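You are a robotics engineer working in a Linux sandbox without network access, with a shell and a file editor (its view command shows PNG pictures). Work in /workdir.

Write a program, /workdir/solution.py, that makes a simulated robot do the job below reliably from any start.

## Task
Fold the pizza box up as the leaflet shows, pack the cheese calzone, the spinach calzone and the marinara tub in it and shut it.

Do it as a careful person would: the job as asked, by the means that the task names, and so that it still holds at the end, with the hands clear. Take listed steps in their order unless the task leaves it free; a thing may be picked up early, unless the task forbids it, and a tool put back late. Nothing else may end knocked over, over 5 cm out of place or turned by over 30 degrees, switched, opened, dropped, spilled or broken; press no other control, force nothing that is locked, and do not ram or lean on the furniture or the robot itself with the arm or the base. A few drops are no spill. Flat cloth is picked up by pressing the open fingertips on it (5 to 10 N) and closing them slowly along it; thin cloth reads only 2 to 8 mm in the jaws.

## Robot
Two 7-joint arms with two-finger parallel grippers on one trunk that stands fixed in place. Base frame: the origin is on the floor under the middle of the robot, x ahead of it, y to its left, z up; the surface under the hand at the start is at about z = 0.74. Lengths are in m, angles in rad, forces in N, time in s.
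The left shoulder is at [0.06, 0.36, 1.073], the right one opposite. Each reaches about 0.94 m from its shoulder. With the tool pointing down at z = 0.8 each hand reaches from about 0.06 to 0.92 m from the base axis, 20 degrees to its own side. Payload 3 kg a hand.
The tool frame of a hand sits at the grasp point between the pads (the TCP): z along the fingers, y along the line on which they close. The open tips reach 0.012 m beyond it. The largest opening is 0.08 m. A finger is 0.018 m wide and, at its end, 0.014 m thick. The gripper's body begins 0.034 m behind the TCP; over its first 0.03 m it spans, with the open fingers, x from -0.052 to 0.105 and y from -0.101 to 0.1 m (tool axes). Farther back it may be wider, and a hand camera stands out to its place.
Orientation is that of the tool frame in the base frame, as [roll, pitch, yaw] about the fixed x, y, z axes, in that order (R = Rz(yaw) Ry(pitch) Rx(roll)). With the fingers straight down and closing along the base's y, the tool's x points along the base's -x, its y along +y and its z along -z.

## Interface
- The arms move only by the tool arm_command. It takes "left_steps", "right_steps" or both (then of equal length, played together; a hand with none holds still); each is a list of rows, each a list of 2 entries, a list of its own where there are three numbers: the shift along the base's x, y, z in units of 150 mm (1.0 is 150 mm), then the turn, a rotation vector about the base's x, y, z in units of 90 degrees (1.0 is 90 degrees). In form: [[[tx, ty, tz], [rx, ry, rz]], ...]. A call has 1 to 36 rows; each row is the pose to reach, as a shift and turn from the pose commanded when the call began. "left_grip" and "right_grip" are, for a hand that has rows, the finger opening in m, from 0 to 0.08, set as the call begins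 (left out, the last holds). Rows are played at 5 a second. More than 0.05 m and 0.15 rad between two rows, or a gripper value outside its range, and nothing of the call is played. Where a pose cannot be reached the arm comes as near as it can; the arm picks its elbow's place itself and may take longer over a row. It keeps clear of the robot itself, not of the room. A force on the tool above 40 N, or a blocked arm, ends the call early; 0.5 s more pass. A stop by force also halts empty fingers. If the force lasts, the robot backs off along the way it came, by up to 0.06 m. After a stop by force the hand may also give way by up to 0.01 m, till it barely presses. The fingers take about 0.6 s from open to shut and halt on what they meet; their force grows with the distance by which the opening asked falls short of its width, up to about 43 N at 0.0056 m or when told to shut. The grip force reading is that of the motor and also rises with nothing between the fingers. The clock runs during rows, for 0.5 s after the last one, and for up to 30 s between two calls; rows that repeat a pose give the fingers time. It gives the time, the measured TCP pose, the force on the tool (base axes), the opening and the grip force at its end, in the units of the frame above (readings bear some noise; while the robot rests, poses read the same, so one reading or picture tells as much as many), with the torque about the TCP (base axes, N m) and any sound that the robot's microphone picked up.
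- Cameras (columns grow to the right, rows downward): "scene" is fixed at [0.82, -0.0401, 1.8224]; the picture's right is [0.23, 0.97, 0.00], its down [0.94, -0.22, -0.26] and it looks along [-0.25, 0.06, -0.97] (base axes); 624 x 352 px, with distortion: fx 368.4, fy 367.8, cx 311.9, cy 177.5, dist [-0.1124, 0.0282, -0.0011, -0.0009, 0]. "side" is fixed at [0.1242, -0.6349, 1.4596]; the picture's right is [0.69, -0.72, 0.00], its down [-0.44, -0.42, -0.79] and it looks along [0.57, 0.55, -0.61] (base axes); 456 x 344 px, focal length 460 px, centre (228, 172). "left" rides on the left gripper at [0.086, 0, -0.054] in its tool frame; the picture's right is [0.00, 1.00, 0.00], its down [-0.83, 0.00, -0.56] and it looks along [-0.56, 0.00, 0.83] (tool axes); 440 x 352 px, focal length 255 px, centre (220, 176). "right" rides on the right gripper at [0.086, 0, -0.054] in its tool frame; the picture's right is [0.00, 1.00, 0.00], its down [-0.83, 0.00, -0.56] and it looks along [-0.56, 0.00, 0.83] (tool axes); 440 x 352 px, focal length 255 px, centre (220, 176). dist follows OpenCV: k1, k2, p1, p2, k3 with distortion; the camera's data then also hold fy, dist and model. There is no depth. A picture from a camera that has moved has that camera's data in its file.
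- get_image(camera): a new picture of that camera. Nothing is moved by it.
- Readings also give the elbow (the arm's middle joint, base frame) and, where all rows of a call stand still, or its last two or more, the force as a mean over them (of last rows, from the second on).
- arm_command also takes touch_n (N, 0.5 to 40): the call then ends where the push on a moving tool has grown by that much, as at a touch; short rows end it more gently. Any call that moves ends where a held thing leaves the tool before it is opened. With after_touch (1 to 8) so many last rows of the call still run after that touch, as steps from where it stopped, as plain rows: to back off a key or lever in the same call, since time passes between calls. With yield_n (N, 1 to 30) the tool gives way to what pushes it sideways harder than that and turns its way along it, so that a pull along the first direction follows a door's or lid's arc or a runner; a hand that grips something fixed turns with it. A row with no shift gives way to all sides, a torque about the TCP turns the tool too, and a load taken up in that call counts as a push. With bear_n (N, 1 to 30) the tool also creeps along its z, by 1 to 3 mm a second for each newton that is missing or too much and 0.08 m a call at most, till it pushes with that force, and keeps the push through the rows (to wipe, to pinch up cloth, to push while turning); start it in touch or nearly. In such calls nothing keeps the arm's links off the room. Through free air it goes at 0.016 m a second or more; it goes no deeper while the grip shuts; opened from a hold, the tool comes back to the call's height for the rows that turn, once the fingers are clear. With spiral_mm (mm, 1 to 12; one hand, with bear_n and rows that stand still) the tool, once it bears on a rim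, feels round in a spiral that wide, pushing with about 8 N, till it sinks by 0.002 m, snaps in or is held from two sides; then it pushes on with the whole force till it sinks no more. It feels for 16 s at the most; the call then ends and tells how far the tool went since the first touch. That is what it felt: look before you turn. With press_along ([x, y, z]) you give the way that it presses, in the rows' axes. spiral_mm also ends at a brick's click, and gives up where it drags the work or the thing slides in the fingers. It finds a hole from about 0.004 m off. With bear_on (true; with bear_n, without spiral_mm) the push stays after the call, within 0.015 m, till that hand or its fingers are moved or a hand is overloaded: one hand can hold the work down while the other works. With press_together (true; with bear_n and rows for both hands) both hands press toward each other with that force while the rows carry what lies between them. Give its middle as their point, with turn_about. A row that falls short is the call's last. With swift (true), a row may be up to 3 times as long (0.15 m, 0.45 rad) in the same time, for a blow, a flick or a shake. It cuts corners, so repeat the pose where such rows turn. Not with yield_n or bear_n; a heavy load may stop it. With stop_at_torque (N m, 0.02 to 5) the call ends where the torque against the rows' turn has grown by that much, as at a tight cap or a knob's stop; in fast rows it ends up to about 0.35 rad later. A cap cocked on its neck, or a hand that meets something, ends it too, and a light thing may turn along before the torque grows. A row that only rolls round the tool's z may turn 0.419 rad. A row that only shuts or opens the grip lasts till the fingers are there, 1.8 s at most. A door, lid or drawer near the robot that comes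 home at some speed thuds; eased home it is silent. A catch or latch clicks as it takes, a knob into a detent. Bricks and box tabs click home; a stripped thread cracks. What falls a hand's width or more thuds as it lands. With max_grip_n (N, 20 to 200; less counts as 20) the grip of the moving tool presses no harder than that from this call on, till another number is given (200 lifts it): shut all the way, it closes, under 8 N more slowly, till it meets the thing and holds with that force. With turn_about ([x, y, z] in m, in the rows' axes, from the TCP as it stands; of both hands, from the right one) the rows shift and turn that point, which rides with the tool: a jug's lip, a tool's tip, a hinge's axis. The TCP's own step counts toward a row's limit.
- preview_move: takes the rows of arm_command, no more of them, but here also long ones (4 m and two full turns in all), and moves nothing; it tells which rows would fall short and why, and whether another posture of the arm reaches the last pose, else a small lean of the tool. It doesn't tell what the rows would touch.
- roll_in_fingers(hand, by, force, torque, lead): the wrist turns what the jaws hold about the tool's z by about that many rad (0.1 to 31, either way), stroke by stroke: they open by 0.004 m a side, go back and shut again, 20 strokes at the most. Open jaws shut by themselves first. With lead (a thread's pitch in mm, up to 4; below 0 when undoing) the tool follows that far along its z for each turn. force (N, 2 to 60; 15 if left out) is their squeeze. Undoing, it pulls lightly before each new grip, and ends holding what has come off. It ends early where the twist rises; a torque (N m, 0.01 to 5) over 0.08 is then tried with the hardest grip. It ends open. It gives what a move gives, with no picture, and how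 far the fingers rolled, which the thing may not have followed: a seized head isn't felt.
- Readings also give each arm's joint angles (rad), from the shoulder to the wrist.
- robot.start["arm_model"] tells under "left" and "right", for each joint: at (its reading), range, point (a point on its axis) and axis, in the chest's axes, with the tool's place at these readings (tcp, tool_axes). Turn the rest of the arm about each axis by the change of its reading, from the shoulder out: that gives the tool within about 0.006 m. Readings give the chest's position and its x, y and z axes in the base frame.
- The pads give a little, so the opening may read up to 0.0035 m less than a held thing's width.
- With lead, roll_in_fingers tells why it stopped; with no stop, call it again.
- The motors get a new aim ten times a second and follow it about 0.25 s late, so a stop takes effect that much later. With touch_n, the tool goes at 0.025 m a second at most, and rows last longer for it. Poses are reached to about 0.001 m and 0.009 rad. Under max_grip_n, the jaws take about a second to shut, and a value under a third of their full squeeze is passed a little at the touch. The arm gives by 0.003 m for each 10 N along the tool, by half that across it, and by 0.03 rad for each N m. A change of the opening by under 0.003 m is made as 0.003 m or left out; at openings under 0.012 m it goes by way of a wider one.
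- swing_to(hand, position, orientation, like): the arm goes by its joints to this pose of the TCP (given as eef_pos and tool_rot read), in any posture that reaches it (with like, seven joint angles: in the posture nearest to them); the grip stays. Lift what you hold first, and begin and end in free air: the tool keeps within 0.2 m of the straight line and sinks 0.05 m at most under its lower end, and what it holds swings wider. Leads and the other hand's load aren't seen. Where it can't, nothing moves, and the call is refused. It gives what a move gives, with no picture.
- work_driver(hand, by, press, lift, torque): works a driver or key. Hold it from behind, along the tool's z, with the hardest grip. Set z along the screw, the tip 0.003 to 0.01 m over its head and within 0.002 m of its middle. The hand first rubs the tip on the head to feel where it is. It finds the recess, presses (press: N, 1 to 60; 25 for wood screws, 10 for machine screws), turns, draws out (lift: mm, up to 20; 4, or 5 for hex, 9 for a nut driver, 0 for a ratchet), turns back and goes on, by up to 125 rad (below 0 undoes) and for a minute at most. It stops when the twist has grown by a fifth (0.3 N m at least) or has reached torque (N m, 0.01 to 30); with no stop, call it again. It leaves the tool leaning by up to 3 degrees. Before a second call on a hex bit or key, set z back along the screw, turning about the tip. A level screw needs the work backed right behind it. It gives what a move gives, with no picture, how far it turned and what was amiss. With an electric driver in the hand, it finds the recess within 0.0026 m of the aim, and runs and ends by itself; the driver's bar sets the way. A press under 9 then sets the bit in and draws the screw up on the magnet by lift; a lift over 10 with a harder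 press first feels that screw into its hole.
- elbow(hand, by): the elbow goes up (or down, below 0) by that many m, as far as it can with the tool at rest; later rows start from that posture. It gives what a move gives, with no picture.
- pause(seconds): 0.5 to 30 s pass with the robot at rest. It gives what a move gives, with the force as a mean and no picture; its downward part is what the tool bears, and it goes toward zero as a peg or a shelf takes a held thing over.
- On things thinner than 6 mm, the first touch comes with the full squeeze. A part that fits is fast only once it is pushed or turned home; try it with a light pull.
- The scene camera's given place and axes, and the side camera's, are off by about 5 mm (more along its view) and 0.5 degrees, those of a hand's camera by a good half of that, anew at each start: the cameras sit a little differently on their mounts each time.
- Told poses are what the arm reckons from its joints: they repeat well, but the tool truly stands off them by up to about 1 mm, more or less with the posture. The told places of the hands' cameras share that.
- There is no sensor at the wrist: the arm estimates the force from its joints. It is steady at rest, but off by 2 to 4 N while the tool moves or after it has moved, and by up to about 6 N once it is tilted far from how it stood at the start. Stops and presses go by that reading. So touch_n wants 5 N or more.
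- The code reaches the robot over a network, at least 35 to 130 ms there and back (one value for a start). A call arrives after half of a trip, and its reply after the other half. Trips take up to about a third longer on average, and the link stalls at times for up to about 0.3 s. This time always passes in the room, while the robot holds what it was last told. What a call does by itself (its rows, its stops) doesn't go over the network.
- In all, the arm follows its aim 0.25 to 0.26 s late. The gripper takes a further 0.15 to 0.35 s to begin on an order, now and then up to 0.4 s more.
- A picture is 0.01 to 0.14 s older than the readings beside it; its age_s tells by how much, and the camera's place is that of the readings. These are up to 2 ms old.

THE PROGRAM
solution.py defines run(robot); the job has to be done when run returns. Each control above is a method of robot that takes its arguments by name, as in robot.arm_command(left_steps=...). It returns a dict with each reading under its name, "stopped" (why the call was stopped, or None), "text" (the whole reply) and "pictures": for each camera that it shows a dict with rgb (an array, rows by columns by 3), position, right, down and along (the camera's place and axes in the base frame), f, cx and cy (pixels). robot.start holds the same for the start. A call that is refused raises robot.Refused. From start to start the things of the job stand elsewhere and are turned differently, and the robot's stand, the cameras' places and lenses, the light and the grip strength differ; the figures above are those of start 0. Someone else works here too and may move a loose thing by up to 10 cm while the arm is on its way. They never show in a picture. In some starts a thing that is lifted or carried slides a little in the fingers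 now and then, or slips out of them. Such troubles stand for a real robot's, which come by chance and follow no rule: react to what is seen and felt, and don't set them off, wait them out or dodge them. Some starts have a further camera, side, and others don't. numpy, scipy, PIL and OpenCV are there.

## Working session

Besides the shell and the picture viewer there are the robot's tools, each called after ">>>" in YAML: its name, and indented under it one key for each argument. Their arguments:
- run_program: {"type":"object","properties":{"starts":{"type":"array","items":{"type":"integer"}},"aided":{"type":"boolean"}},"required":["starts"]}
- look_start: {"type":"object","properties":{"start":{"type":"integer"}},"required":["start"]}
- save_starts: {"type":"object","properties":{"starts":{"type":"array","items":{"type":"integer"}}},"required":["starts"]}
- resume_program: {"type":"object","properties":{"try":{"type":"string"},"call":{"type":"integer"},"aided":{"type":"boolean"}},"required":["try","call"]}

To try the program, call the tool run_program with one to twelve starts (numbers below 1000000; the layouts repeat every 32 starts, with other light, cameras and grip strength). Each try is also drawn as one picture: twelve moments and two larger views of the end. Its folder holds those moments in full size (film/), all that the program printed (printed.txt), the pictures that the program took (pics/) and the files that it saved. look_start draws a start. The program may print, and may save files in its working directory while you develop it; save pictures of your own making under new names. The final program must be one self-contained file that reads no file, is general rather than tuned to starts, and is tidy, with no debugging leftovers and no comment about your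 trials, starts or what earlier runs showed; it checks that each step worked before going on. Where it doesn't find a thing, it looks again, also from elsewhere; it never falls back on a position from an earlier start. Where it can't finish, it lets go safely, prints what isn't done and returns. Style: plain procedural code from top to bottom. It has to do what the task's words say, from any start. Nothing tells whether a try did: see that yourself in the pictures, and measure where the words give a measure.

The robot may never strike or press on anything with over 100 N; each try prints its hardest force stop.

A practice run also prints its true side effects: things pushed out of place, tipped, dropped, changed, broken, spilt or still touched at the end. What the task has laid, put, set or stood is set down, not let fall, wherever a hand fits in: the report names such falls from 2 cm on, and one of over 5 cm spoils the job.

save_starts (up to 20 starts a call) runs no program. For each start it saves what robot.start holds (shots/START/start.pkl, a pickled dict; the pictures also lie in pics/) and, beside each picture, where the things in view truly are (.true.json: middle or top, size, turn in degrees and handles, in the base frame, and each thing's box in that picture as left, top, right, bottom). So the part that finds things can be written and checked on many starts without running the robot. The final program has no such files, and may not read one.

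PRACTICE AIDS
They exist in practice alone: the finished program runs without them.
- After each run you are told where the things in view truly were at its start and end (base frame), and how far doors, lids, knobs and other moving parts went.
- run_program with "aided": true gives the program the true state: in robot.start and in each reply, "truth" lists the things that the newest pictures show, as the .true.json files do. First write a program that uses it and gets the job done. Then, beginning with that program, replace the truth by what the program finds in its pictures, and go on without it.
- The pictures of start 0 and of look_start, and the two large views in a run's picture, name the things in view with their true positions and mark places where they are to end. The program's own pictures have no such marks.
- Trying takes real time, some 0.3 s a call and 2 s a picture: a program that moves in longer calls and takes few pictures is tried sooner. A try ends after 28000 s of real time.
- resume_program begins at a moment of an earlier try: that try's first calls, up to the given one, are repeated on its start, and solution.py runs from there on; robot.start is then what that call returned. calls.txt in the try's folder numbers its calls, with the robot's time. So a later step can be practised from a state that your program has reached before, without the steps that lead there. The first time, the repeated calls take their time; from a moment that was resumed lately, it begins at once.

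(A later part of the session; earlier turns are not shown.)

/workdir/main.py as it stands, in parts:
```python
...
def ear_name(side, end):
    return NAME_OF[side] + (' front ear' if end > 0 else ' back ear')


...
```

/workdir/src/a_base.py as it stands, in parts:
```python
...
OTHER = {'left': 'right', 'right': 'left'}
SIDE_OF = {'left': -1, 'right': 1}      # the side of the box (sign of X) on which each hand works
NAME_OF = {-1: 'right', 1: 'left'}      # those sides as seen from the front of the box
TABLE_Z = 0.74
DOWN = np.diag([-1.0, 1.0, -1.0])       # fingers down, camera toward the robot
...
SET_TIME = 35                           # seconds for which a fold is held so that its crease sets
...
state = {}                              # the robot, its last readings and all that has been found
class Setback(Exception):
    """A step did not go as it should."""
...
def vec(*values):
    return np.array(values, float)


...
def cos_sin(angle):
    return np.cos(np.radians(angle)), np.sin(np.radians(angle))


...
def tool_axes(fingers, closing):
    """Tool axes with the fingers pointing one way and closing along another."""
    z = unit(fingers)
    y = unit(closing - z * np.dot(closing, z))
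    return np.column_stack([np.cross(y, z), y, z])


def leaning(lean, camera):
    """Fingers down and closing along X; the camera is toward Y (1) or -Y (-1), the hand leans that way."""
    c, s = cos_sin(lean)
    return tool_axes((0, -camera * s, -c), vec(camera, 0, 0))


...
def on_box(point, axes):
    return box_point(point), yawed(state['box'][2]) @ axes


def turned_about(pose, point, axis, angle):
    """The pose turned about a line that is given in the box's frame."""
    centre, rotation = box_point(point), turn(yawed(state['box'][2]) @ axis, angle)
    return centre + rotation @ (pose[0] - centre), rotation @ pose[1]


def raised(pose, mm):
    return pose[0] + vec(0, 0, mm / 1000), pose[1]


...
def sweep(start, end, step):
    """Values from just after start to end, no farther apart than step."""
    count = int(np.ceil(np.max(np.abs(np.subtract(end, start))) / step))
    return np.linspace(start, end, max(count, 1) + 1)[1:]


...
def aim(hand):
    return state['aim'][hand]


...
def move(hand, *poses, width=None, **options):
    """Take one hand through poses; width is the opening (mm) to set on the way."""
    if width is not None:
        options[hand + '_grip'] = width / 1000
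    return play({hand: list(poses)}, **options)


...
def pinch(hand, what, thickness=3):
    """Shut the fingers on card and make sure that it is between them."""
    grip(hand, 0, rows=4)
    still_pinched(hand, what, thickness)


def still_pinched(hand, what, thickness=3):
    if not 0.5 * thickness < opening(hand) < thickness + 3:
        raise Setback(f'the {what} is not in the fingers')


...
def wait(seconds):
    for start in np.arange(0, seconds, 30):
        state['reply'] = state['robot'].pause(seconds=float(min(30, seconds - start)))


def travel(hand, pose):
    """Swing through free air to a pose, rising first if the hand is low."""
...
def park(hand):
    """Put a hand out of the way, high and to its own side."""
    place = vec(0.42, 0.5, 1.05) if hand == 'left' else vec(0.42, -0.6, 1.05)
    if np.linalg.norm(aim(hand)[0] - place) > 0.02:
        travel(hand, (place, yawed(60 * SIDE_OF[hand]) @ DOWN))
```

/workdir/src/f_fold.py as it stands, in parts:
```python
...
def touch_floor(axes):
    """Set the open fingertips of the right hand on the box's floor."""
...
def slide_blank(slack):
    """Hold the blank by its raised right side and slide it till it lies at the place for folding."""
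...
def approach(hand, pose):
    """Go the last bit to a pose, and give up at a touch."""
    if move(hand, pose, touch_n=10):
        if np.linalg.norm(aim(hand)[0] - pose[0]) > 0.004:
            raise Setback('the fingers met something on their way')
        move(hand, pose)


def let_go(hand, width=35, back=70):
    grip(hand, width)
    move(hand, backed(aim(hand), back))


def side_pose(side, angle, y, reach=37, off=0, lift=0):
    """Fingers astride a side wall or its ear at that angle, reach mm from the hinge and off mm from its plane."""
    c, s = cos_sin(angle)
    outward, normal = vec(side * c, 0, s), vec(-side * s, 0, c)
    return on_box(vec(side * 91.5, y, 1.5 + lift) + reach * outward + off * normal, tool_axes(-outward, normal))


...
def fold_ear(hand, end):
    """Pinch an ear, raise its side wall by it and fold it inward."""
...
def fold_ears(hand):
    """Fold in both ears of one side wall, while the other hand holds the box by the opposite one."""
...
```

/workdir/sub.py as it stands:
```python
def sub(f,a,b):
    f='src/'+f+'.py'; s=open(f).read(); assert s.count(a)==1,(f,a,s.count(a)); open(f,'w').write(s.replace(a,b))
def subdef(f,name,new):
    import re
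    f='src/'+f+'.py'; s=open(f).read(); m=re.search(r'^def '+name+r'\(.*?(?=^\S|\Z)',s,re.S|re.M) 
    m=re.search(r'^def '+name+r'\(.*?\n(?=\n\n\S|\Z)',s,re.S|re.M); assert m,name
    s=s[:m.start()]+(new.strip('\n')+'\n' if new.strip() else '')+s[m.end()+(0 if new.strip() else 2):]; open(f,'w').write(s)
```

```bash
cd /workdir && cat src/f_fold.py
```

```text
# ---------------------------------------------------------------- shifting the box

def fork_spot():
    """The Y at which the flat right side is taken: toward the end of it that lies nearer to the robot."""
    return 40 if state['box'][2] > -8 else -60


def edge_place():
    """Where the flat blank, turned as it lies, has its right side over the table's edge so that a finger gets under it."""
    hinge = box_point((-91.5, fork_spot(), 0))
    return state['box'][0] + state['edge'] - 0.018 - hinge[0], -0.15, state['box'][2]


def fold_place():
    """Where the tray is folded: square to the table's edge, with a corner of the front wall over it."""
    return state['edge'] + 0.05, -0.15, 0


def lid_place():
    """Where the lid is raised: its flap hangs over the table's edge."""
    return state['edge'] + 0.07, -0.09, -20


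def packing_place():
    """Where the box is packed and shut: its lid lies toward the robot, between the two hands."""
    return max(state['edge'] + 0.10, 0.6), -0.02, -90


def is_tray():
    return state['folds']['inner wall'] > 70


def box_path(goal):
    """Places of the box from where it is to the goal."""
    change = np.subtract(goal, state['box'])
    change[2] = wrap(change[2])
    longest = max(np.linalg.norm(change[:2]) / 0.02, abs(change[2]) / 5, 1)
    return [tuple(state['box'] + part * change) for part in np.r_[0, sweep(0, 1, 1 / longest)]]


def lies_at(goal, slack):
    """Whether the box is at the goal; slack (mm) is allowed toward the robot and, threefold, sideways."""
    x, y, yaw = np.subtract(goal, state['box'])
    return abs(x) * 1000 < slack and abs(y) * 1000 < 3 * slack and abs(wrap(yaw)) < slack / 2


def shift_box(hand, goal, **options):
    """Move the hand so that the box, which it holds, comes to the goal; from here on the box counts as being there."""
    (place, axes), back = aim(hand), yawed(-state['box'][2])
    point, poses = back @ (place - box_point((0, 0, 0))) * 1000, []
    for state['box'] in box_path(goal):
        poses.append(on_box(point, back @ axes))
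    move(hand, *poses, **options)


def touch_floor(axes):
    """Set the open fingertips of the right hand on the box's floor."""
    park('left')
    travel('right', on_box((0, -60, 200), axes))
    move('right', on_box((0, -45, 90), axes), on_box((0, -45, 30), axes), width=70)
    if not move('right', on_box((0, -45, 6), axes), touch_n=6) or aim('right')[0][2] > TABLE_Z + 0.022:
        raise Setback("the box's floor was not felt")


def drag_blank():
    """Drag the flat blank to the table's edge under the right fingertips, which slip on it in part."""
    for _ in range(10):
        if lies_at(edge_place(), 11):
            return
        touch_floor(DOWN)
        move('right', *[aim('right')] * 4, bear_n=12)
        shift_box('right', edge_place(), step=0.008, bear_n=12, may_stop=True)
        lift_off('right', 60)
        locate_box('right')
    raise Setback("the blank does not come to the table's edge")


def slide_blank(slack):
    """Hold the blank by its raised right side and slide it till it lies at the place for folding."""
    for _ in range(4):
        if lies_at(fold_place(), slack):
            return
        park('right')
        take_side('left', 0)
        shift_box('left', fold_place(), step=0.015, twist=0.06)
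        let_go('left', 40)
        locate_box('left')
    raise Setback('the blank does not come to its place')


def press_tabs():
    """Press the rolled front wall down with the palm of the left hand, which straddles it."""
    grip('left', 13.5, max_grip_n=200)
    move('left', on_box((0, 93.2, 25), DOWN), step=0.004)
    move('left', *[aim('left')] * 8, bear_n=30, may_stop=True)
    lift_off('left', 24)


def slide_tray(goal, slack):
    """Hold the tray by its front wall and slide it till it lies at the goal."""
    for _ in range(3):
        if lies_at(goal, slack):
            return
        park('right')
        travel('left', on_box((0, 93.2, 200), DOWN))
        move('left', on_box((0, 93.2, 80), DOWN), width=50)
        approach('left', on_box((0, 93.2, 34), DOWN))
        pinch('left', 'front wall', 9)
        move('left', on_box((0, 93.2, 35), DOWN))
        shift_box('left', goal, step=0.015, twist=0.08)
        still_pinched('left', 'front wall', 9)
        press_tabs()
        let_go('left')
        locate_box('left')
    raise Setback('the tray does not come to its place')


# ---------------------------------------------------------------- folding the tray

def approach(hand, pose):
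    """Go the last bit to a pose, and give up at a touch."""
    if move(hand, pose, touch_n=10):
        if np.linalg.norm(aim(hand)[0] - pose[0]) > 0.004:
            raise Setback('the fingers met something on their way')
        move(hand, pose)


def let_go(hand, width=35, back=70):
    grip(hand, width)
    move(hand, backed(aim(hand), back))


def side_pose(side, angle, y, reach=37, off=0, lift=0):
    """Fingers astride a side wall or its ear at that angle, reach mm from the hinge and off mm from its plane."""
    c, s = cos_sin(angle)
    outward, normal = vec(side * c, 0, s), vec(-side * s, 0, c)
    return on_box(vec(side * 91.5, y, 1.5 + lift) + reach * outward + off * normal, tool_axes(-outward, normal))


def side_arc(side, start, end, y, lift=0):
    return [side_pose(side, angle, y, lift=lift) for angle in sweep(start, end, 7)]


def fork_side(hand, y, angle, tilted=lambda pose: pose):
    """Get the slanted open fingers round the edge of a flat side wall, and close them so that it rises to their angle."""
    side = SIDE_OF[hand]
    c, s = cos_sin(angle)
    short = 52 * (1 - c)
    travel(hand, tilted(side_pose(side, 65, y, 200)))
    move(hand, tilted(side_pose(side, 55, y, 125)), tilted(side_pose(side, angle, y, 75)), width=104 * s + 18)
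    approach(hand, tilted(side_pose(side, angle, y, 35 - short)))
    move(hand, tilted(side_pose(side, angle, y, 37 - short, off=4)))
    grip(hand, 20, rows=2)
    move(hand, tilted(side_pose(side, angle, y, 36)))
    pinch(hand, 'side wall')


def take_side(hand, y):
    """Pinch the side wall, which already stands up, and return its angle."""
    side = SIDE_OF[hand]
    angle = state['folds'][NAME_OF[side] + ' side']
    travel(hand, side_pose(side, 75, y, 190))
    move(hand, side_pose(side, angle, y, 100), side_pose(side, angle, y, 68), width=40)
    approach(hand, side_pose(side, angle, y))
    pinch(hand, 'side wall')
    return angle


def crease_side(hand, y, start):
    """Fold the pinched side wall past the upright, let its crease set, and ease it back."""
    side = SIDE_OF[hand]
    move(hand, *side_arc(side, start, 106, y, lift=3))
    still_pinched(hand, 'side wall')
    wait(SET_TIME)
    move(hand, *side_arc(side, 106, 57, y, lift=2))
    grip(hand, 15)
    move(hand, side_pose(side, 57, y))
    let_go(hand, 40)


def fold_right_side():
    if state['folds']['right side'] > 30:
        park('right')
        crease_side('left', 0, take_side('left', 0))
    else:
        drag_blank()
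        park('right')
        fork_side('left', fork_spot(), 25)
        crease_side('left', fork_spot(), 25)


def fold_left_side():
    """Tip the blank over the table's edge by its right side, so that the left side comes off the table."""
    slide_blank(5)
    park('right')
    edge = vec((state['edge'] - state['box'][0]) * 1000, 0, 0)

    def tilted(pose, angle=20):
        return turned_about(pose, edge, vec(0, -1, 0), angle)

    move('left', *side_arc(-1, take_side('left', 40), 75, 40))
    move('left', *[tilted(aim('left'), angle) for angle in sweep(0, 20, 5)])
    still_pinched('left', 'side wall')
    fork_side('right', -50, 28, tilted)
    let_go('left', 40)
    move('left', (aim('left')[0] + (0, 0.15, 0.1), aim('left')[1]))
    park('left')
    move('right', side_pose(1, 60, -50, lift=3), step=0.015)
    crease_side('right', -50, 60)


def fold_ear(hand, end):
    """Pinch an ear, raise its side wall by it and fold it inward."""
    side, y = SIDE_OF[hand], 122 * end
    wall, ear = state['folds'][NAME_OF[side] + ' side'] + 12, state['folds'][ear_name(side, end)]

    def ear_pose(wall, ear, reach=39):
        c, s = cos_sin(wall)
        return turned_about(side_pose(side, wall, y, reach, lift=0.5), (side * 91.5, end * 93.2, 2),
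                            vec(side * c, 0, s), ear * side * end)

    travel(hand, ear_pose(80, ear, 190))
    move(hand, ear_pose(wall, ear, 100), ear_pose(wall, ear, 68), width=52)
    approach(hand, ear_pose(wall, ear))
    pinch(hand, 'ear')
    move(hand, *[ear_pose(angle, ear) for angle in sweep(wall, 84, 7)],
         *[ear_pose(84, angle) for angle in sweep(ear, 108, 7)])
    still_pinched(hand, 'ear')
    wait(SET_TIME)
    move(hand, *[ear_pose(*angles) for angles in sweep((84, 108), (67, 55), 7)])
    let_go(hand, 36, 60)


def fold_ears(hand):
    """Fold in both ears of one side wall, while the other hand holds the box by the opposite one."""
    slide_blank(20)
    park(hand)
    take_side(OTHER[hand], 0)
    for end in (-1, 1):
        if state['folds'][ear_name(SIDE_OF[hand], end)] < 45:
            fold_ear(hand, end)
    park(hand)
    let_go(OTHER[hand], 40)


def raise_front_wall():
    """Pin the floor with the right hand; a left fingertip lifts the front wall from below, where it overhangs."""
    slide_blank(8)
    x = max((state['edge'] - box_point((0, 190, 0))[0]) * 1000 - 27, -90)
    c, s = cos_sin(50)
    axes = tool_axes((0, -c, -s), vec(-1, 0, 0))

    def tip_at(reach, angle, ahead=0):
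        c, s = cos_sin(angle)
        return on_box(vec(x, 96.6 + reach * c + ahead, 1.5 + reach * s) - axes @ (9, 0, 12), axes)

    touch_floor(leaning(15, -1))
    move('right', raised(aim('right'), -9))
    travel('left', tip_at(240, 52))
    move('left', tip_at(170, 45), tip_at(140, 10), tip_at(101, -6.5, 25), width=0)
    approach('left', tip_at(101, -6.5))
    move('left', tip_at(92, 20), tip_at(78, 45), tip_at(62, 70), tip_at(48, 90), tip_at(42, 103), step=0.012)
    wait(SET_TIME)
    move('left', tip_at(42, 60), tip_at(90, 35), tip_at(180, 50), step=0.015)
    move('right', raised(aim('right'), 100))
    park('right')


def stand_sides_upright():
    """Bring both side walls upright and return the pose in which the right hand keeps them so, by their back ears."""
    def on_ears(angle, down):
        c, s = cos_sin(angle)
        return on_box((22 + 60.7 * c, -108, 60.7 * s - 31.5 - down), leaning(15, -1))

    park('left')
    travel('right', on_box((0, -160, 200), leaning(15, -1)))
    move('left', *side_arc(-1, take_side('left', 45), 90, 45))
    move('right', on_ears(88.6, -60), on_ears(88.6, -10), width=0)
    move('right', on_ears(88.6, 0), *[on_ears(angle, 3) for angle in (90, 100, 110, 118, 124)], on_ears(124, 5), step=0.005)
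    grip('left', 25)
    move('left', side_pose(-1, 88, 45, 130))
    move('right', on_ears(124, 9))
    return on_ears(124, 9)


def roll_front_wall():
    """Roll the front wall over the ears with the left fingers astride it, till its tabs click into the floor."""
    def astride(y, z, lean, width, finger=-1):
        c, s = cos_sin(lean)
        axes = tool_axes((0, -s, -c), vec(0, c, -s))
        return on_box(vec(0, y, z) - axes @ (0, finger * width / 2, 12), axes)

    def closing(lean, width, z=17):
        return astride(98.1 + 22 * max(0, -cos_sin(lean)[1]), z, lean, width, finger=1)

    def roll(poses, **options):
        play({'left': poses, 'right': [holding]}, may_stop=True, **options)

    slide_blank(30)
    holding = stand_sides_upright()
    state['clicks'] = 0
    move('left', on_box((-60, 130, 170), leaning(0, 1)),
         *[astride(y, z, 25, 40) for y, z in ((200, 150), (200, 90), (190, 72))], width=40)
    move('left', *[astride(y, z, 25, 40) for y, z in ((140, 84), (110, 88), (88, 84), (72, 75), (63, 63))], step=0.01)
    move('left', *[astride(99 - 40 * cos_sin(lean)[0], z, lean, 40) for lean, z in ((17, 48), (8, 35), (0, 22))],
         step=0.005, twist=0.05)
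    for lean, width, z in ((-5, 33, 21), (-10, 26, 18)):
        roll([closing(lean, width, z)] * 2, left_grip=width / 1000)
    roll([closing(-10, 24)] * 4, left_grip=0)
    for lean in (0, 12) * 7 + (0,):             # rocking the shut fingers walks the tabs over the floor to their slots
        roll([closing(lean, max(opening('left') - 3, 9.5))] * 2, twist=0.03, left_grip=0)
        if lean == 0 and opening('left') < 9.8:
            break
    still_pinched('left', 'rolled front wall', 9)
    move('right', raised(holding, 4))
    press_tabs()
    move('right', on_box((-10, -130, 90), leaning(15, -1)), on_box((-10, -200, 180), leaning(15, -1)))
    park('right')
    let_go('left')
    if state['clicks'] < 2:
        raise Setback('the tabs have not clicked home')


# ---------------------------------------------------------------- folding the lid

def lid_frame(back, lid):
    """The middle of the lid's hinge, the way along the lid and the normal of its inner face, for these angles."""
    c, s = cos_sin(back)
    hinge = vec(0, -96.6 - 52.9 * c, 1.5 + 52.9 * s)
    c, s = cos_sin(back + lid)
    return hinge, vec(0, -c, s), vec(0, s, c)


def flap_frame(back, lid, flap):
    """As lid_frame, for the flap at the lid's end."""
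    hinge, along, _ = lid_frame(back, lid)
    return (hinge + 183.1 * along, *lid_frame(back, lid + flap)[1:])


def flap_pose(back, lid, flap, reach=33):
    hinge, along, normal = flap_frame(back, lid, flap)
    return on_box(hinge + reach * along, tool_axes(-along, normal))


def raise_lid():
    """The left hand keeps the back ears in while the right one lifts the lid by its flap; then crease wall and flap."""
    def between_ears(y, z):
        return on_box((0, y, z), leaning(0, 1))

    def at_front(y, z):
        c, s = cos_sin(15)
        return on_box((-30, y, z), tool_axes((s, 0, -c), vec(0, 1, 0)))

    slide_tray(lid_place(), 5)
    back, lid, flap = (state['folds'][name] for name in ('back wall', 'lid', 'lid flap'))
    travel('left', between_ears(60, 200))
    travel('right', on_box((0, -400, 220), turn((1, 0, 0), 50) @ DOWN))
    move('right', flap_pose(back + 15, lid, flap, 120), flap_pose(back, lid, flap, 70), width=45)
    approach('right', flap_pose(back, lid, flap))
    pinch('right', 'lid flap')
    move('right', *[flap_pose(*angles) for angles in sweep((back, lid, flap), (0, 0, 0), 5)])

    move('left', between_ears(0, 140), between_ears(-142, 110), between_ears(-142, 30), width=80)
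    move('left', between_ears(-110, 28), between_ears(-86, 28), step=0.01)
    move('left', between_ears(-86, 10), touch_n=6)
    move('left', raised(aim('left'), -5))
    move('right', *[flap_pose(angle, 0, 0) for angle in sweep(0, 45, 5)])
    grip('left', 0)
    move('left', between_ears(-86, 55), between_ears(-86, 135))

    move('left', at_front(110, 135), at_front(110, 85), width=60)
    approach('left', at_front(110, 37))
    pinch('left', 'front wall', 9)
    move('left', at_front(93.2, 37), step=0.01)
    move('right', *[flap_pose(angle, 10, 0) for angle in sweep(35, 90, 5)])
    still_pinched('right', 'lid flap')
    wait(SET_TIME)
    move('right', *[flap_pose(*angles, 0) for angles in sweep((90, 10), (40, 0), 8)])

    move('right', *[flap_pose(40, 0, angle) for angle in sweep(0, 112, 8)])
    still_pinched('right', 'lid flap')
    wait(SET_TIME)
    move('right', *[flap_pose(40, 0, angle) for angle in sweep(112, 60, 8)])
    let_go('right', 40)
    park('right')
    let_go('left')


def fold_wings():
    """Both hands pinch the lid's wings; each in turn folds its wing in while the other steadies the lid."""
    def wing_pose(hand, angle, reach=28):
        hinge, along, normal = lid_frame(state['folds']['back wall'], state['folds']['lid'])
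        side = SIDE_OF[hand]
        c, s = cos_sin(angle)
        outward, facing = vec(side * c, 0, 0) + s * normal, c * normal - vec(side * s, 0, 0)
        root = hinge + (87 * side, 0, 0) + (90 if hand == 'left' else 145) * along
        return on_box(root + reach * outward, tool_axes(-outward, side * facing))

    slide_tray(packing_place(), 8)
    angles = [state['folds'][NAME_OF[SIDE_OF[hand]] + ' lid wing'] for hand in HANDS]
    for hand in HANDS:
        travel(hand, wing_pose(hand, 45, 158))
    play({hand: [wing_pose(hand, angle / 2 + 20, 128), wing_pose(hand, angle, 65)] for hand, angle in zip(HANDS, angles)},
         left_grip=0.05, right_grip=0.05)
    for hand, angle in zip(HANDS, angles):
        approach(hand, wing_pose(hand, angle))
    play({hand: [aim(hand)] * 4 for hand in HANDS}, left_grip=0, right_grip=0, may_stop=True)
    for goal, seconds in (((115, 20), SET_TIME), ((55, 55), 0), ((50, 112), SET_TIME), ((55, 55), 0)):
        for hand in HANDS:
            still_pinched(hand, 'lid wing')
        play({hand: [wing_pose(hand, step[k]) for step in sweep(angles, goal, 7)] for k, hand in enumerate(HANDS)})
        wait(seconds)
        angles = goal
    play({hand: [aim(hand)] * 3 for hand in HANDS}, left_grip=0.04, right_grip=0.04, may_stop=True)
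    play({hand: [wing_pose(hand, 55, 118), wing_pose(hand, 45, 180)] for hand in HANDS})


# ---------------------------------------------------------------- shutting the box

def tuck_wings():
    """Squeeze the wings inward between two fingertips and swing the lid by them till they are inside the side walls."""
    def pusher(hand, back, lid, x):
        hinge, along, normal = lid_frame(back, lid)
        side = SIDE_OF[hand]
        axes = tool_axes((-side, 0, -1), vec(0, -side, 0))
        return on_box(hinge + 125 * along + 17 * normal + (side * x, 0, 0) - axes @ (-9, 0, 12), axes)

    def push(places, **options):
        play({hand: [pusher(hand, *place) for place in places] for hand in HANDS}, **options)

    slide_tray(packing_place(), 15)
    back, lid = state['folds']['back wall'], state['folds']['lid']
    for hand in HANDS:
        travel(hand, raised(pusher(hand, back, lid, 190), 30))
    push([(back, lid, 165), (back, lid, 125)], left_grip=0, right_grip=0)
    push([(back, lid, 100), (back + 2, lid + 1, 92), (back + 4, lid + 2, 86)], step=0.005)
    push(sweep((back + 4, lid + 2, 86), (88, max(lid + 2, 8), 85), 5), step=0.015)
    push(sweep((88, max(lid + 2, 8), 85), (89, 42, 84.5), 5), step=0.012)
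    push(sweep((89, 42, 84.5), (89, 66, 84.5), 5), step=0.008)
    wait(SET_TIME)
    push([(89, 66, 100)], step=0.005)
    push([(89, 66, 140), (89, 30, 190)])


def tuck_flap():
    """With the right fingertips behind the box, a left fingertip bends the flap in and presses the lid shut."""
    axes = leaning(14, 1)

    def tip_at(point):
        return on_box(point - axes @ (-9, 0, 12), axes)

    def on_lid(gape, along_lid=150):
        hinge, along, normal = lid_frame(90, 90 - gape)
        return tip_at(hinge + along_lid * along - 1.5 * normal + (0, -9, 1))

    def on_flap(gape, angle, reach=19):
        hinge, along, normal = flap_frame(90, 90 - gape, angle)
        return tip_at(hinge + reach * along - 1.5 * normal)

    def backstop(y, z):
        return on_box((0, y, z), leaning(0, -1))

    gape = 90 - state['folds']['lid']
    park('left')
    travel('right', backstop(-150, 200))
    travel('left', raised(on_lid(gape + 12), 60))
    move('right', backstop(-125, 130), backstop(-120, 47), width=0)
    move('right', backstop(-107.5, 47), step=0.005)
    move('left', on_lid(gape + 12), on_lid(gape + 3), width=0)
    move('left', *[on_lid(angle) for angle in sweep(gape + 3, 20, 5)], step=0.008)
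    move('left', on_lid(32), on_flap(28, 40, 25), on_flap(22, 55))
    move('left', *[on_flap(20, angle) for angle in sweep(55, 116, 8)])
    move('left', *[on_flap(*angles) for angles in sweep((20, 116), (9, 109), 1.6)])
    move('left', raised(on_flap(9, 70), 3), step=0.004)
    move('left', raised(aim('left'), 45), on_lid(20, 160), on_lid(10, 160))
    move('left', on_lid(0, 160), step=0.004)
    move('left', on_lid(-3, 160), touch_n=6)
    wait(SET_TIME)
    move('left', raised(aim('left'), 80))
    move('right', backstop(-125, 47), step=0.005)
    move('right', backstop(-135, 170))
    park('right')
```

```bash
cd /workdir && cat src/g_run.py src/dev.py src/d_look.py
```

```text
# ---------------------------------------------------------------- the job

def withdraw():
    """Set down what is carried, let go of the box and take both hands out of the way."""
    hand, state['load'] = state['load'], None
    if hand and holds_food(hand):
        move(hand, raised(aim(hand), (TABLE_Z + 0.02 - aim(hand)[0][2]) * 1000), touch_n=7)
    for hand in HANDS:
        grip(hand, min(80, opening(hand) + (20 if opening(hand) > 1 else 0)), max_grip_n=200)
    for hand in HANDS:
        if aim(hand)[0][2] < TABLE_Z + 0.22:
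            move(hand, backed(aim(hand), 80), may_stop=True)
    for hand in HANDS * 2:
        try:
            park(hand)
        except (Setback, state['robot'].Refused) as trouble:
            print(f'The {hand} hand is not yet out of the way: {trouble}')


def attempt(action, look_again=None, tries=TRIES):
    """Do an action; after a setback let go, look again and repeat it. Returns whether it got done."""
    for count in range(tries):
        try:
            if count and look_again:
                look_again()
            action()
            return True
        except (Setback, state['robot'].Refused) as trouble:
            print(f'Setback: {trouble}')
            withdraw()
    return False


def fold(action, hand, results, also=None, lid=False):
    """Make a fold and see that it stays. results gives the angles at which the creases should then rest,
    also those of other creases that move along."""
    def look():
        locate_box(hand, results, lid)

    def unfinished():
        return [name for name, angle in results.items() if state['folds'][name] < angle - 15]

    def fold_and_look():
        if unfinished():
            action()
            state['folds'].update(results, **(also or {}))
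            look()
        if unfinished():
            raise Setback(f'the {unfinished()[0]} has not stayed folded')

    return attempt(fold_and_look, look)


def job():
    """The steps of the job in their order, each as what it does and a function that tells whether it got done."""
    def look_at_table():
        find_all_food(locate_box('left'))

    def ears(hand):
        return lambda: fold(lambda: fold_ears(hand), hand, {ear_name(SIDE_OF[hand], end): 54 for end in (-1, 1)})

    def packing(slot):
        return lambda: attempt(lambda: pack(slot), look_at_table, 6)

    def both(part, angle):
        return {f'{name} {part}': angle for name in NAME_OF.values()}

    tray = {'wall top': 89, 'inner wall': 90, **both('front ear', 90), **both('back ear', 50)}
    return [
        ('find the blank and the food', lambda: attempt(survey)),
        ('move the food out of the way', lambda: attempt(clear_work_place, look_at_table, 8)),
        ('fold up the right side', lambda: fold(fold_right_side, 'left', {'right side': 57})),
        ('fold up the left side', lambda: fold(fold_left_side, 'right', {'left side': 57})),
        ('fold in the left ears', ears('right')),
        ('fold in the right ears', ears('left')),
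        ('fold up the front wall', lambda: fold(raise_front_wall, 'left', {'front wall': 55}, {
            'wall top': 6, 'inner wall': 2, **both('front ear', 66), **both('side', 55)})),
        ('roll the front wall over', lambda: fold(roll_front_wall, 'left', {'front wall': 90, **both('side', 89)}, tray)),
        ('raise the back wall and fold the flap', lambda: fold(
            raise_lid, 'left', {'back wall': 35, 'lid flap': 60}, both('back ear', 84), lid=True)),
        ('fold in the wings', lambda: fold(fold_wings, 'left', both('lid wing', 55), lid=True)),
        ('find the food again', lambda: attempt(look_at_table)),
        ('pack the first calzone', packing(SLOTS[0])),
        ('pack the second calzone', packing(SLOTS[1])),
        ('pack the marinara tub', packing(SLOTS[2])),
        ('tuck the wings into the box', lambda: fold(tuck_wings, 'left', {'back wall': 90, 'lid': 60}, {
            **both('lid wing', 87), **both('back ear', 90)})),
        ('tuck the flap in and shut the lid', lambda: fold(tuck_flap, 'left', {'lid': 91, 'lid flap': 88})),
    ]


def run(robot):
    state.update(robot=robot, reply=robot.start, clicks=0, load=None, mount={hand: np.zeros(6) for hand in HANDS},
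                 folds={panel[0]: 0 for panel in PANELS[1:]})
    state['aim'] = {hand: measured(hand) for hand in HANDS}
    steps = job()
    for index, (_, step) in enumerate(steps):
        if not step():
            print('Not done: ' + '; '.join(what for what, _ in steps[index:]) + '.')
            return
    withdraw()
    print('The box is folded, packed and shut.')


# ================= DEV OVERLAY =================
import pickle, os, time, traceback, inspect
np.set_printoptions(precision=1, suppress=True, linewidth=200)
DEV = dict(n=0, T={}, looks=0)
def log(*a): print(*a, file=open('log.txt', 'a'))
def fmt(v): return '(' + ' '.join('%.1f' % x for x in v) + ')'
class Spy:
    def __init__(s, r): s.r = r; s.start = r.start; s.Refused = r.Refused
    def __getattr__(s, name):
        def call(**kw):
            where = [f.function + ':' + str(f.lineno) for f in inspect.stack(0)[1:9] if f.function not in ('play', 'move', 'grip', 'wait', '<lambda>', '<listcomp>', 'call')][:2]
            try: r = getattr(s.r, name)(**kw)
            except s.r.Refused as e:
                DEV['n'] += 1; log(f"[{DEV['n']}] REFUSED {name} {where} {e}"); raise
            DEV['n'] += 1
            if name == 'get_image':
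                DEV['now'] = {t['name']: t for t in r.get('truth', [])}; DEV['T'].update(DEV['now'])
            else:
                DEV['last'] = r
            extra = [l for l in r['text'].split('\n') if l and not l.startswith(('t:', 'left_', 'right_', 'chest', 'stops so far', 'left joints', 'right joints'))]
            if name in ('arm_command', 'swing_to'):
                x, y, yaw = state.get('box', (0, 0, 0)); Q = yawed(yaw); out = []
                for h in HANDS:
                    if h + '_steps' in kw or kw.get('hand') == h or np.linalg.norm(r[h + '_contact_force']) > 6:
                        out.append(f"{h[0].upper()}{fmt((np.array(r[h + '_eef_pos']) - (x, y, TABLE_Z)) @ Q * 1000)} F{fmt(np.array(r[h + '_contact_force']) @ Q)} op{r[h + '_opening'] * 1000:.1f}/{r[h + '_finger_force']}")
                log(f"[{DEV['n']}]", '<'.join(where), 'SW' if name == 'swing_to' else '', *out, *[e[:130] for e in extra if name != 'swing_to' or r['stopped']])
            if name == 'arm_command' and any(w.split(':')[0] in PROBE for w in where[:1]): probe()
            return r
        return call
def probe():
    r = state['robot'].get_image(camera=PROBECAM); f = {k[10:]: t['now'] for k, t in DEV['now'].items() if 'now' in t}; t = tbox(); b = state['box']
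    old = DEV.setdefault('probed', {}); log('   ->', {k: v for k, v in f.items() if abs(v - old.get(k, 0)) > 0.9}, fmt((*((np.subtract(t[:2], b[:2])) @ yawed(b[2])[:2, :2] * 1000), wrap(t[2] - b[2]))))
    old.update({k: v for k, v in f.items() if abs(v - old.get(k, 0)) > 0.9})
def tbox():
    b = DEV['T'].get('pizza box'); return b and (*(np.array(b['centre'][:2]) + 0.0018 * yawed(b['yaw'])[:2, 1]), wrap(b['yaw'] + 180))
def tfolds(): return {k[10:]: t['now'] for k, t in DEV['T'].items() if 'now' in t and k.startswith('pizza box ')}
_snap, _accept, _gather, _fit_box, _print = snap, accept_box, gather_food, fit_box, print
def snap(hand):
    p = _snap(hand); DEV['looks'] += 1; p['id'] = DEV['looks']
    os.makedirs('looks', exist_ok=True)
    q = {k: v for k, v in p.items() if k not in ('rgb', 'pale', 'free')}
    q.update(rgb=p['rgb'].astype(np.uint8), tool=measured(hand), width=opening(hand), T=dict(DEV['T']), now=list(DEV.get('now', [])), step=DEV.get('step'), call=DEV['n'],
             by=[f.function for f in inspect.stack(0)[1:6]], state={k: pickle.loads(pickle.dumps(state.get(k))) for k in ('box', 'folds', 'mount', 'edge', 'end', 'food')})
    pickle.dump(q, open(f"looks/{p['id']:03d}.pkl", 'wb')); return p
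def fit_box(pictures, measure, span, spin):
    pickle.dump(dict(ids=[p['id'] for p in pictures], measure=dict(measure), span=span, spin=spin), open(f"looks/{pictures[-1]['id']:03d}.fit", 'wb'))
    g, sh = _fit_box(pictures, measure, span, spin); t, f = tbox(), tfolds()
    log(f"FIT {[p['id'] for p in pictures]} share {sh:.2f} at {fmt((g['x'], g['y'], g['yaw']))}", 'err ' + fmt((g['x'] - t[0] * 1000, g['y'] - t[1] * 1000, wrap(g['yaw'] - t[2]))) if t else '',
        {m: (round(float(g[m])), f.get(m)) for m in measure}, 'TRUE', {k: v for k, v in f.items() if abs(v - state['folds'][k]) > 4 and k not in measure})
    if USE_TRUTH and t and span < 200 and 'edge' in state:
        g.update({m: f.get(m, g[m]) for m in measure}, x=t[0] * 1000, y=t[1] * 1000, yaw=t[2]); sh = 1
    return g, sh
def gather_food(pictures):
    ok = _gather(pictures); out = []
    for it in state['food']:
        c = [t for k, t in DEV['T'].items() if it['kind'] in k]
        out.append(it['kind'][0] + fmt(it['at'] * 1000) + f"{it['yaw']:.0f}" + ('e' + fmt(min(((it['at'] - t['centre'][:2]) * 1000 for t in c), key=np.linalg.norm)) if c else ''))
    if pictures: log('FOOD', [p['id'] for p in pictures], ok, *out)
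    return ok
def print(*a, **k):
    if 'file' not in k: log('PRINT', *a)
    _print(*a, **k)
def run(robot):
    spy = Spy(robot)
    state.update(robot=spy, reply=robot.start, clicks=0, load=None, mount={hand: np.zeros(6) for hand in HANDS}, folds={panel[0]: 0 for panel in PANELS[1:]})
    state['aim'] = {hand: measured(hand) for hand in HANDS}
    first = 0
    if RESUME:
        RESUME[0] = RESUME[0] if isinstance(RESUME[0], str) else min(RESUME[0], key=lambda d: abs(pickle.load(open(f'/workdir/runs/{d}/step{RESUME[1]:02d}.pkl', 'rb'))['t'] - robot.start['t']))
        saved = pickle.load(open(f'/workdir/runs/{RESUME[0]}/step{RESUME[1]:02d}.pkl', 'rb')); first = RESUME[2] if len(RESUME) > 2 else RESUME[1]
        spy.start = saved.pop('start'); DEV['n'] = saved.pop('n'); saved.pop('t', 0); state.update(saved)
    steps = job()
    try:
        for index, (what, step) in enumerate(steps):
            if index < first: continue
            if index > LAST: return
            wait(0.5); DEV['step'] = index
            pickle.dump({**{k: v for k, v in state.items() if k not in ('robot', 'reply')}, 'n': DEV['n'], 't': state['reply']['t'], 'start': {k: v for k, v in spy.start.items() if k != 'pictures'}}, open(f'step{index:02d}.pkl', 'wb'))
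            log(f"==== STEP {index} call {DEV['n']} t={state['reply']['t']} cpu={time.process_time():.0f}: {what}", f"edge {state['edge']:.4f} end {state['end']:.3f} mount {state['mount']}" if index == 1 else '')
            if not step():
                print('Not done: ' + what); return
        withdraw(); print('The box is folded, packed and shut.')
    except Exception:
        log(traceback.format_exc()); raise

# ---------------------------------------------------------------- looking around

FOOD_VIEWS = [('left', (0.60, 0.22), 0.48, 0, 2), ('left', (0.76, 0.14), 0.45, 0, 18),
              ('right', (0.72, -0.15), 0.48, 0, 14), ('left', (0.62, 0.05), 0.42, -60, 12),
              ('left', (0.72, 0.32), 0.40, 0, 14), ('right', (0.60, -0.10), 0.42, 50, 12)]


def table_view(hand, spot, distance, heading, slant):
    return view(hand, vec(*spot, TABLE_Z), distance, heading, slant)


def accept_box(guess, measure=()):
    state['box'] = guess['x'] / 1000, guess['y'] / 1000, wrap(guess['yaw'])
    state['folds'].update({name: guess[name] for name in measure})


def locate_box(hand, measure=(), lid=False):
    """Find the box again and read the angles of the named folds; lid asks for views that show the lid."""
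    sideways = 70 * SIDE_OF[hand]
    for farther in (0, 0.1):
        target = box_point((0, -110, 60) if lid else (0, 0, 20))
        distance = (0.42 if lid else 0.34) + farther
        views = ((sideways / 3, 8), (sideways * 1.2, 30)) if lid else ((0, 22), (sideways, 18))
        pictures = [view(hand, target, distance, heading, slant) for heading, slant in views]
        guess, share = fit_box(pictures, measure, 120 + 1000 * farther, 45)
        if share > 0.55:
            accept_box(guess, measure)
            return pictures
    raise Setback('the box is not to be seen')


def calibrate_cameras():
    """Find how each hand's camera sits on its mount, from three views of the flat blank."""
    x, y, yaw = state['box']
    guess = {'x': x * 1000, 'y': y * 1000, 'yaw': yaw}
    for hand in HANDS:
        side = SIDE_OF[hand]
        pictures = [view(hand, vec(min(x, 0.64), max(y, -0.2) - side * beside, TABLE_Z), distance, side * heading, slant)
                    for beside, distance, heading, slant in ((0.03, 0.42, 0, 8), (0.0, 0.30, 80, 20), (0.08, 0.30, -50, 12))]
        guess, share = fit_box(pictures, (), 120, 30)
        offsets = {(hand, k): state['mount'][hand][k] for k in range(6)}
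        spreads = {'x': 20, 'y': 20, 'yaw': 5, **{(hand, k): 4 if k < 3 else 0.4 for k in range(6)}}
        guess, share = fit_outline(pictures, {**guess, **offsets}, spreads)
        if share < 0.7:
            raise Setback('the views of the blank do not agree')
        state['mount'][hand] = vec(*[guess[name] for name in offsets])
        accept_box(guess)


def gather_food(pictures):
    """List the food in these pictures, each thing from the picture taken most nearly above it."""
    food = []
    for item in sorted((item for picture in pictures for item in find_food(picture)), key=lambda item: item['range']):
        alike = sum(other['kind'] == item['kind'] for other in food)
        if alike < FOOD[item['kind']]['count'] and all(np.linalg.norm(item['at'] - other['at']) > 0.035 for other in food):
            food.append(item)
    state['food'] = food
    return len(food) == sum(kind['count'] for kind in FOOD.values())


def find_all_food(pictures=()):
    """Look from one place after another till all the food has been seen."""
    pictures = list(pictures)
    for place in FOOD_VIEWS:
        if gather_food(pictures):
            return
        pictures.append(table_view(*place))
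    if not gather_food(pictures):
        raise Setback('not all of the food is to be seen')


def survey():
    """Find the blank, the table's borders, the leaflet and the food."""
    pictures = [table_view(*place) for place in FOOD_VIEWS[:3]]
    state['box'] = 0.65, -0.15, 0
    guess, share = fit_box(pictures, (), 240, 180)
    if share < 0.4:
        guess, share = fit_box([table_view('right', (0.6, y), 0.5, 0, 4) for y in (-0.35, -0.1)], (), 300, 180)
    if share < 0.4:
        raise Setback('the blank is not to be seen')
    accept_box(guess)
    calibrate_cameras()
    edge, end = table_borders(pictures[0])
    if edge is None:
        edge, end = table_borders(table_view('left', (0.52, 0.25), 0.5, 0, 0))
    if edge is None:
        raise Setback("the table's edge is not to be seen")
    state['edge'], state['end'] = edge, end
    state['leaflet'] = leaflet_heights(pictures[1:])
    find_all_food(pictures)
```

```bash
cd /workdir && W=220 ./lg.sh 041_start27 225 262; cat lg.sh; cat build.sh
```

```text
#!/bin/bash
# lg.sh RUN FROMSTEP TOSTEP [filter]  compact log
f=$(ls -d runs/*$1*|tail -1)/log.txt
awk -v a=$2 -v b=$3 '/^==== STEP/{s=$3} s>=a&&s<=b' $f | grep -v -E 'travel:|withdraw:|view:' | sed -E 's/<[a-z_<>]+:[0-9]+//; s/stopped in row ([0-9]+) \([a-z]+ hand\): /STOP\1 /; s/the force on the tool changed by as much.*/touch/; s/; the command.*//; s/\(the readings.*//; s/  +/ /g; s/\.0\b//g' | grep -E "${4:-.}" | cut -c1-${W:-200}
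#!/bin/bash
# ./build.sh            -> final solution.py
# ./build.sh dev 'USE_TRUTH=1;RESUME=("036_start27",5);LAST=9'
cd /workdir; cat src/[a-c]_*.py src/d_look.py src/[e-g]_*.py > main.py
if [ "$1" = dev ]; then (cat main.py; echo "USE_TRUTH=0;PROBE=();PROBECAM='left';RESUME=None;LAST=99;$2"; cat src/dev.py) > solution.py; else cp main.py solution.py; fi
python3 solution.py; wc -l main.py
```

```bash
cd /workdir && sed -n 180,225p runs/041_start27/log.txt | cut -c1-260; ls runs/041_start27 runs/041_start27/film
```

```text
[233] travel:258<park:271 SW L(-86.9 652.8 309.8) F(1.1 0.1 1.2) op39.7/0.1
[234] travel:258<view:327 SW R(-44.3 0.0 275.6) F(-0.1 -2.8 -0.5) op35.7/0.1
[235] view:329<locate_box:662  R(-44.4 0.1 275.6) F(-0.1 -2.9 -0.4) op79.8/0.1
[238] travel:258<view:327 SW R(-9.5 -25.8 278.2) F(-0.7 -0.3 -2.2) op79.8/0.0
FIT [27, 28] share 0.90 at (503.1 -154.7 -1.1) err (0.2 0.1 -0.1) {'left back ear': (58, 54.7), 'left front ear': (57, 55.4)} TRUE {'left side': 60.4}
==== STEP 5 call 241 t=518.4 cpu=28: fold in the right ears 
[242] travel:258<take_side:1123 SW R(141.0 0.3 184.9) F(-2.0 -0.7 -0.1) op79.8/0.0
[243] take_side:1124<fold_ears:1199  R(130.6 -0.5 56.5) F(0.9 -1.5 -1.6) op39.9/0.0
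[244] approach:1083<take_side:1125  R(112.4 -0.0 31.3) F(0.8 -0.5 -1.2) op39.9/0.1
[245] pinch:233<take_side:1126  R(112.9 0.1 31.8) F(0.5 -0.5 -1.5) op2.7/31.6
[246] REFUSED swing_to ['travel:258', 'fold_ear:1183'] it found no way there; nothing moved
PRINT Setback: it found no way there; nothing moved
[247] withdraw:1454<attempt:1475  L(-95.8 652.8 309.8) F(0.9 0.6 3.2) op59.6/0.1
[248] withdraw:1454<attempt:1475  R(112.9 0.2 31.8) F(0.4 -0.4 -1.7) op22.7/0.0
[249] withdraw:1457<attempt:1475  R(160.1 -0.4 95.9) F(-1.7 -0.4 -1.8) op22.7/0.0
[250] travel:257<park:271  R(159.8 -0.5 179.9) F(-0.3 -0.6 -3.0) op22.7/0.1
[251] travel:258<park:271 SW R(-74.7 -446.7 309.8) F(-0.2 -1.6 -0.6) op22.7/0.0
[252] travel:258<view:327 SW L(-45.3 -1.5 275.8) F(1.8 1.5 1.4) op59.6/0.1
[253] view:329<locate_box:662  L(-45.3 -1.2 275.7) F(1.9 1.5 1.4) op79.8/0.1
[256] travel:258<view:327 SW L(-10.1 25.5 277.8) F(1.0 -1.1 0.3) op79.8/0.1
FIT [29, 30] share 0.92 at (503.0 -154.6 -0.9) err (0.1 0.2 0.1) {'right back ear': (1, 0.1), 'right front ear': (0, -0.0)} TRUE {}
[259] travel:258<park:271 SW L(-93.3 653.2 310.1) F(1.9 0.3 1.4) op79.8/0.1
[260] travel:258<take_side:1123 SW R(140.3 -0.8 185.4) F(0.1 0.1 -1.7) op22.7/0.0
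[261] take_side:1124<fold_ears:1199  R(131.5 0.8 55.5) F(0.0 -1.2 -0.9) op39.7/0.0
[262] approach:1083<take_side:1125  R(113.3 0.7 31.4) F(-0.2 -0.4 -0.8) op39.7/0.0
[263] pinch:233<take_side:1126  R(113.5 0.7 31.6) F(-0.5 -0.4 -0.9) op2.7/32.3
[264] REFUSED swing_to ['travel:258', 'fold_ear:1183'] it found no way there; nothing moved
PRINT Setback: it found no way there; nothing moved
[265] withdraw:1454<attempt:1475  L(-93.3 653.3 310.2) F(2.4 -0.4 1.4) op79.8/0.1
[266] withdraw:1454<attempt:1475  R(113.4 0.8 30.4) F(-0.3 -0.3 -0.6) op22.7/0.1
[267] withdraw:1457<attempt:1475  R(160.8 0.0 95.7) F(0.2 -0.7 -1.8) op22.7/0.0
[268] travel:257<park:271  R(161.2 0.4 179.1) F(-0.6 -0.2 -2.7) op22.7/0.1
[269] travel:258<park:271 SW R(-76.7 -446.4 309.3) F(0.1 -0.1 -0.6) op22.7/0.1
[270] travel:258<view:327 SW L(-45.8 -0.8 275.0) F(1.9 -0.5 1.2) op79.8/0.0
[273] travel:258<view:327 SW L(-9.8 25.1 277.6) F(0.8 -0.9 2.2) op79.8/0.0
FIT [31, 32] share 0.93 at (503.4 -154.2 -0.9) err (0.5 0.6 0.1) {'right back ear': (1, 0.1), 'right front ear': (0, -0.0)} TRUE {}
[276] travel:258<park:271 SW L(-93.6 653.0 309.7) F(1.2 -0.3 1.4) op79.8/0.0
[277] travel:258<take_side:1123 SW R(141.0 -1.6 185.5) F(-1.0 -0.5 -2.5) op22.7/0.0
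[278] take_side:1124<fold_ears:1199  R(130.7 1.4 56.1) F(0.5 -1.1 -0.9) op39.7/0.0
[279] approach:1083<take_side:1125  R(112.5 1.7 31.1) F(1.5 -0.6 0.3) op39.7/0.0
[280] pinch:233<take_side:1126  R(112.4 1.6 30.9) F(1.4 -0.5 0.3) op2.5/32.3
[281] REFUSED swing_to ['travel:258', 'fold_ear:1183'] it found no way there; nothing moved
PRINT Setback: it found no way there; nothing moved
[282] withdraw:1454<attempt:1475  L(-93.3 652.7 310.4) F(0.1 0.8 2.8) op79.8/0.1
[283] withdraw:1454<attempt:1475  R(112.4 1.6 30.9) F(1.6 -0.6 0.3) op22.7/0.0
[284] withdraw:1457<attempt:1475  R(159.6 0.9 96.0) F(0.3 -0.8 -3.0) op22.7/0.1
runs/041_start27:
calls.txt
film
film.png
log.txt
looks
pics
printed.txt
solution.py
step00.pkl
step01.pkl
step02.pkl
step03.pkl
step04.pkl
step05.pkl

runs/041_start27/film:
00_0s.png
01_37s.png
02_63s.png
03_82s.png
04_107s.png
05_134s.png
06_169s.png
07_213s.png
08_288s.png
09_352s.png
10_484s.png
11_595s.png
```

```bash
cd /workdir && cat sub.py && cat dry2.py | head -70 && cat > /tmp/p.py <<'EOF'
from sub import *
f='src/f_fold.py'
subdef(f,'touch_floor','''def touch_card(hand, x, y, axes):
    """Set the open fingertips on card that lies flat on the table."""
    park(OTHER[hand])
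    travel(hand, on_box((x, y, 200), axes))
    move(hand, on_box((x, y, 90), axes), on_box((x, y, 30), axes), width=70)
    if not move(hand, on_box((x, y, 6), axes), touch_n=6) or aim(hand)[0][2] > TABLE_Z + 0.022:
        raise Setback('the flat card was not felt')
''')
sub(f,"        touch_floor(DOWN)\n","        touch_card('right', 0, -45, DOWN)\n")
sub(f,"    touch_floor(leaning(15, -1))\n","    touch_card('right', 0, -45, leaning(15, -1))\n")
subdef(f,'side_pose','''def side_pose(side, angle, y, reach=37, off=0, lift=0, hand=None):
    """Fingers astride a side wall or its ear at that angle, reach mm from the hinge and off mm from its plane.

    They are those of the hand that works on that side, unless another is named."""
    c, s = cos_sin(angle)
    outward, normal = vec(side * c, 0, s), vec(-side * s, 0, c)
    axes = tool_axes(-outward, normal * side * SIDE_OF.get(hand, side))
    return on_box(vec(side * 91.5, y, 1.5 + lift) + reach * outward + off * normal, axes)
''')
subdef(f,'fold_ear','''def fold_ear(hand, side, end):
    """Pinch an ear, raise its side wall by it and fold it inward."""
    wall, ear = state['folds'][NAME_OF[side] + ' side'] + 12, state['folds'][ear_name(side, end)]

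    def ear_pose(wall, ear, reach=39):
        c, s = cos_sin(wall)
        return turned_about(side_pose(side, wall, 122 * end, reach, lift=0.5, hand=hand), (side * 91.5, end * 93.2, 2),
                            vec(side * c, 0, s), ear * side * end)

    travel(hand, ear_pose(80, ear, 190))
    move(hand, ear_pose(wall, ear, 100), ear_pose(wall, ear, 68), width=52)
    approach(hand, ear_pose(wall, ear))
    pinch(hand, 'ear')
    move(hand, *[ear_pose(angle, ear) for angle in sweep(wall, 84, 7)],
         *[ear_pose(84, angle) for angle in sweep(ear, 108, 7)])
    still_pinched(hand, 'ear')
    wait(SET_TIME)
    move(hand, *[ear_pose(*angles) for angles in sweep((84, 108), (67, 55), 7)])
    let_go(hand, 36, 60)
''')
subdef(f,'fold_ears','''def fold_ears(hand):
    """Fold in the two ears at this hand's end of the box, while the other hand pins down the opposite end."""
    end, helper = -SIDE_OF[hand], OTHER[hand]
    slide_blank(20)
    touch_card(helper, 20, -180 * end, leaning(0, -end))
    move(helper, raised(aim(helper), -7))
    for side in (1, -1):
        if state['folds'][ear_name(side, end)] < 45:
            fold_ear(hand, side, end)
    park(hand)
    move(helper, raised(aim(helper), 100))
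    park(helper)
''')
f='src/g_run.py'
sub(f,"{ear_name(SIDE_OF[hand], end): 54 for end in (-1, 1)})","{ear_name(side, -SIDE_OF[hand]): 54 for side in NAME_OF})")
sub(f,"'fold in the left ears'","'fold in the back ears'")
sub(f,"'fold in the right ears'","'fold in the front ears'")
EOF
python3 /tmp/p.py && ./build.sh
```

```text
def sub(f,a,b):
    f='src/'+f+'.py'; s=open(f).read(); assert s.count(a)==1,(f,a,s.count(a)); open(f,'w').write(s.replace(a,b))
def subdef(f,name,new):
    import re
    f='src/'+f+'.py'; s=open(f).read(); m=re.search(r'^def '+name+r'\(.*?(?=^\S|\Z)',s,re.S|re.M) 
    m=re.search(r'^def '+name+r'\(.*?\n(?=\n\n\S|\Z)',s,re.S|re.M); assert m,name
    s=s[:m.start()]+(new.strip('\n')+'\n' if new.strip() else '')+s[m.end()+(0 if new.strip() else 2):]; open(f,'w').write(s)
exec(open('dry.py').read().split("if __name__")[0])
from multiprocessing import Pool
def one(a):
    n,e=a; r=setup(n,e); out=[]
    import io,contextlib
    with contextlib.redirect_stdout(io.StringIO()) as f:
        try:
            calibrate_cameras()
        except Setback as x: out.append(str(x))
        for i,(what,step) in list(enumerate(job()))[1:]:
            if i not in STEPS: 
                if i==11: state['folds'].update({'front wall':90,'left side':89,'right side':89,'wall top':86,'inner wall':93,'back wall':35,'lid flap':60,'left lid wing':55,'right lid wing':55,'left front ear':90,'right front ear':90,'left back ear':84,'right back ear':84}); state['box']=packing_place()
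                continue
            ok=step(); w={k:float(v) for k,v in r.warn.items() if v<0.1}
            if w or not ok: out.append(f'{i} {ok} {w}')
            r.warn={}
            if not ok: break
    return n,e,r.calls,out,set(f.getvalue().split('\n'))
STEPS=(1,2,3,12,13,14,15)
if __name__=='__main__':
    with Pool() as p:
        for x in p.imap(one,[(n,EDGE.get(n,.45)) for n in range(32)]): print(*x,flush=True)Traceback (most recent call last):
  File "/tmp/p.py", line 3, in <module>
    subdef(f,'touch_floor','''def touch_card(hand, x, y, axes):
    ~~~~~~^^^^^^^^^^^^^^^^^^^^^^^^^^^^^^^^^^^^^^^^^^^^^^^^^^^^^
        """Set the open fingertips on card that lies flat on the table."""
        ^^^^^^^^^^^^^^^^^^^^^^^^^^^^^^^^^^^^^^^^^^^^^^^^^^^^^^^^^^^^^^^^^^
    ...<4 lines>...
            raise Setback('the flat card was not felt')
            ^^^^^^^^^^^^^^^^^^^^^^^^^^^^^^^^^^^^^^^^^^^
    ''')
    ^^^^
  File "/workdir/sub.py", line 5, in subdef
    f='src/'+f+'.py'; s=open(f).read(); m=re.search(r'^def '+name+r'\(.*?(?=^\S|\Z)',s,re.S|re.M)
                        ~~~~^^^
FileNotFoundError: [Errno 2] No such file or directory: 'src/src/f_fold.py.py'
```

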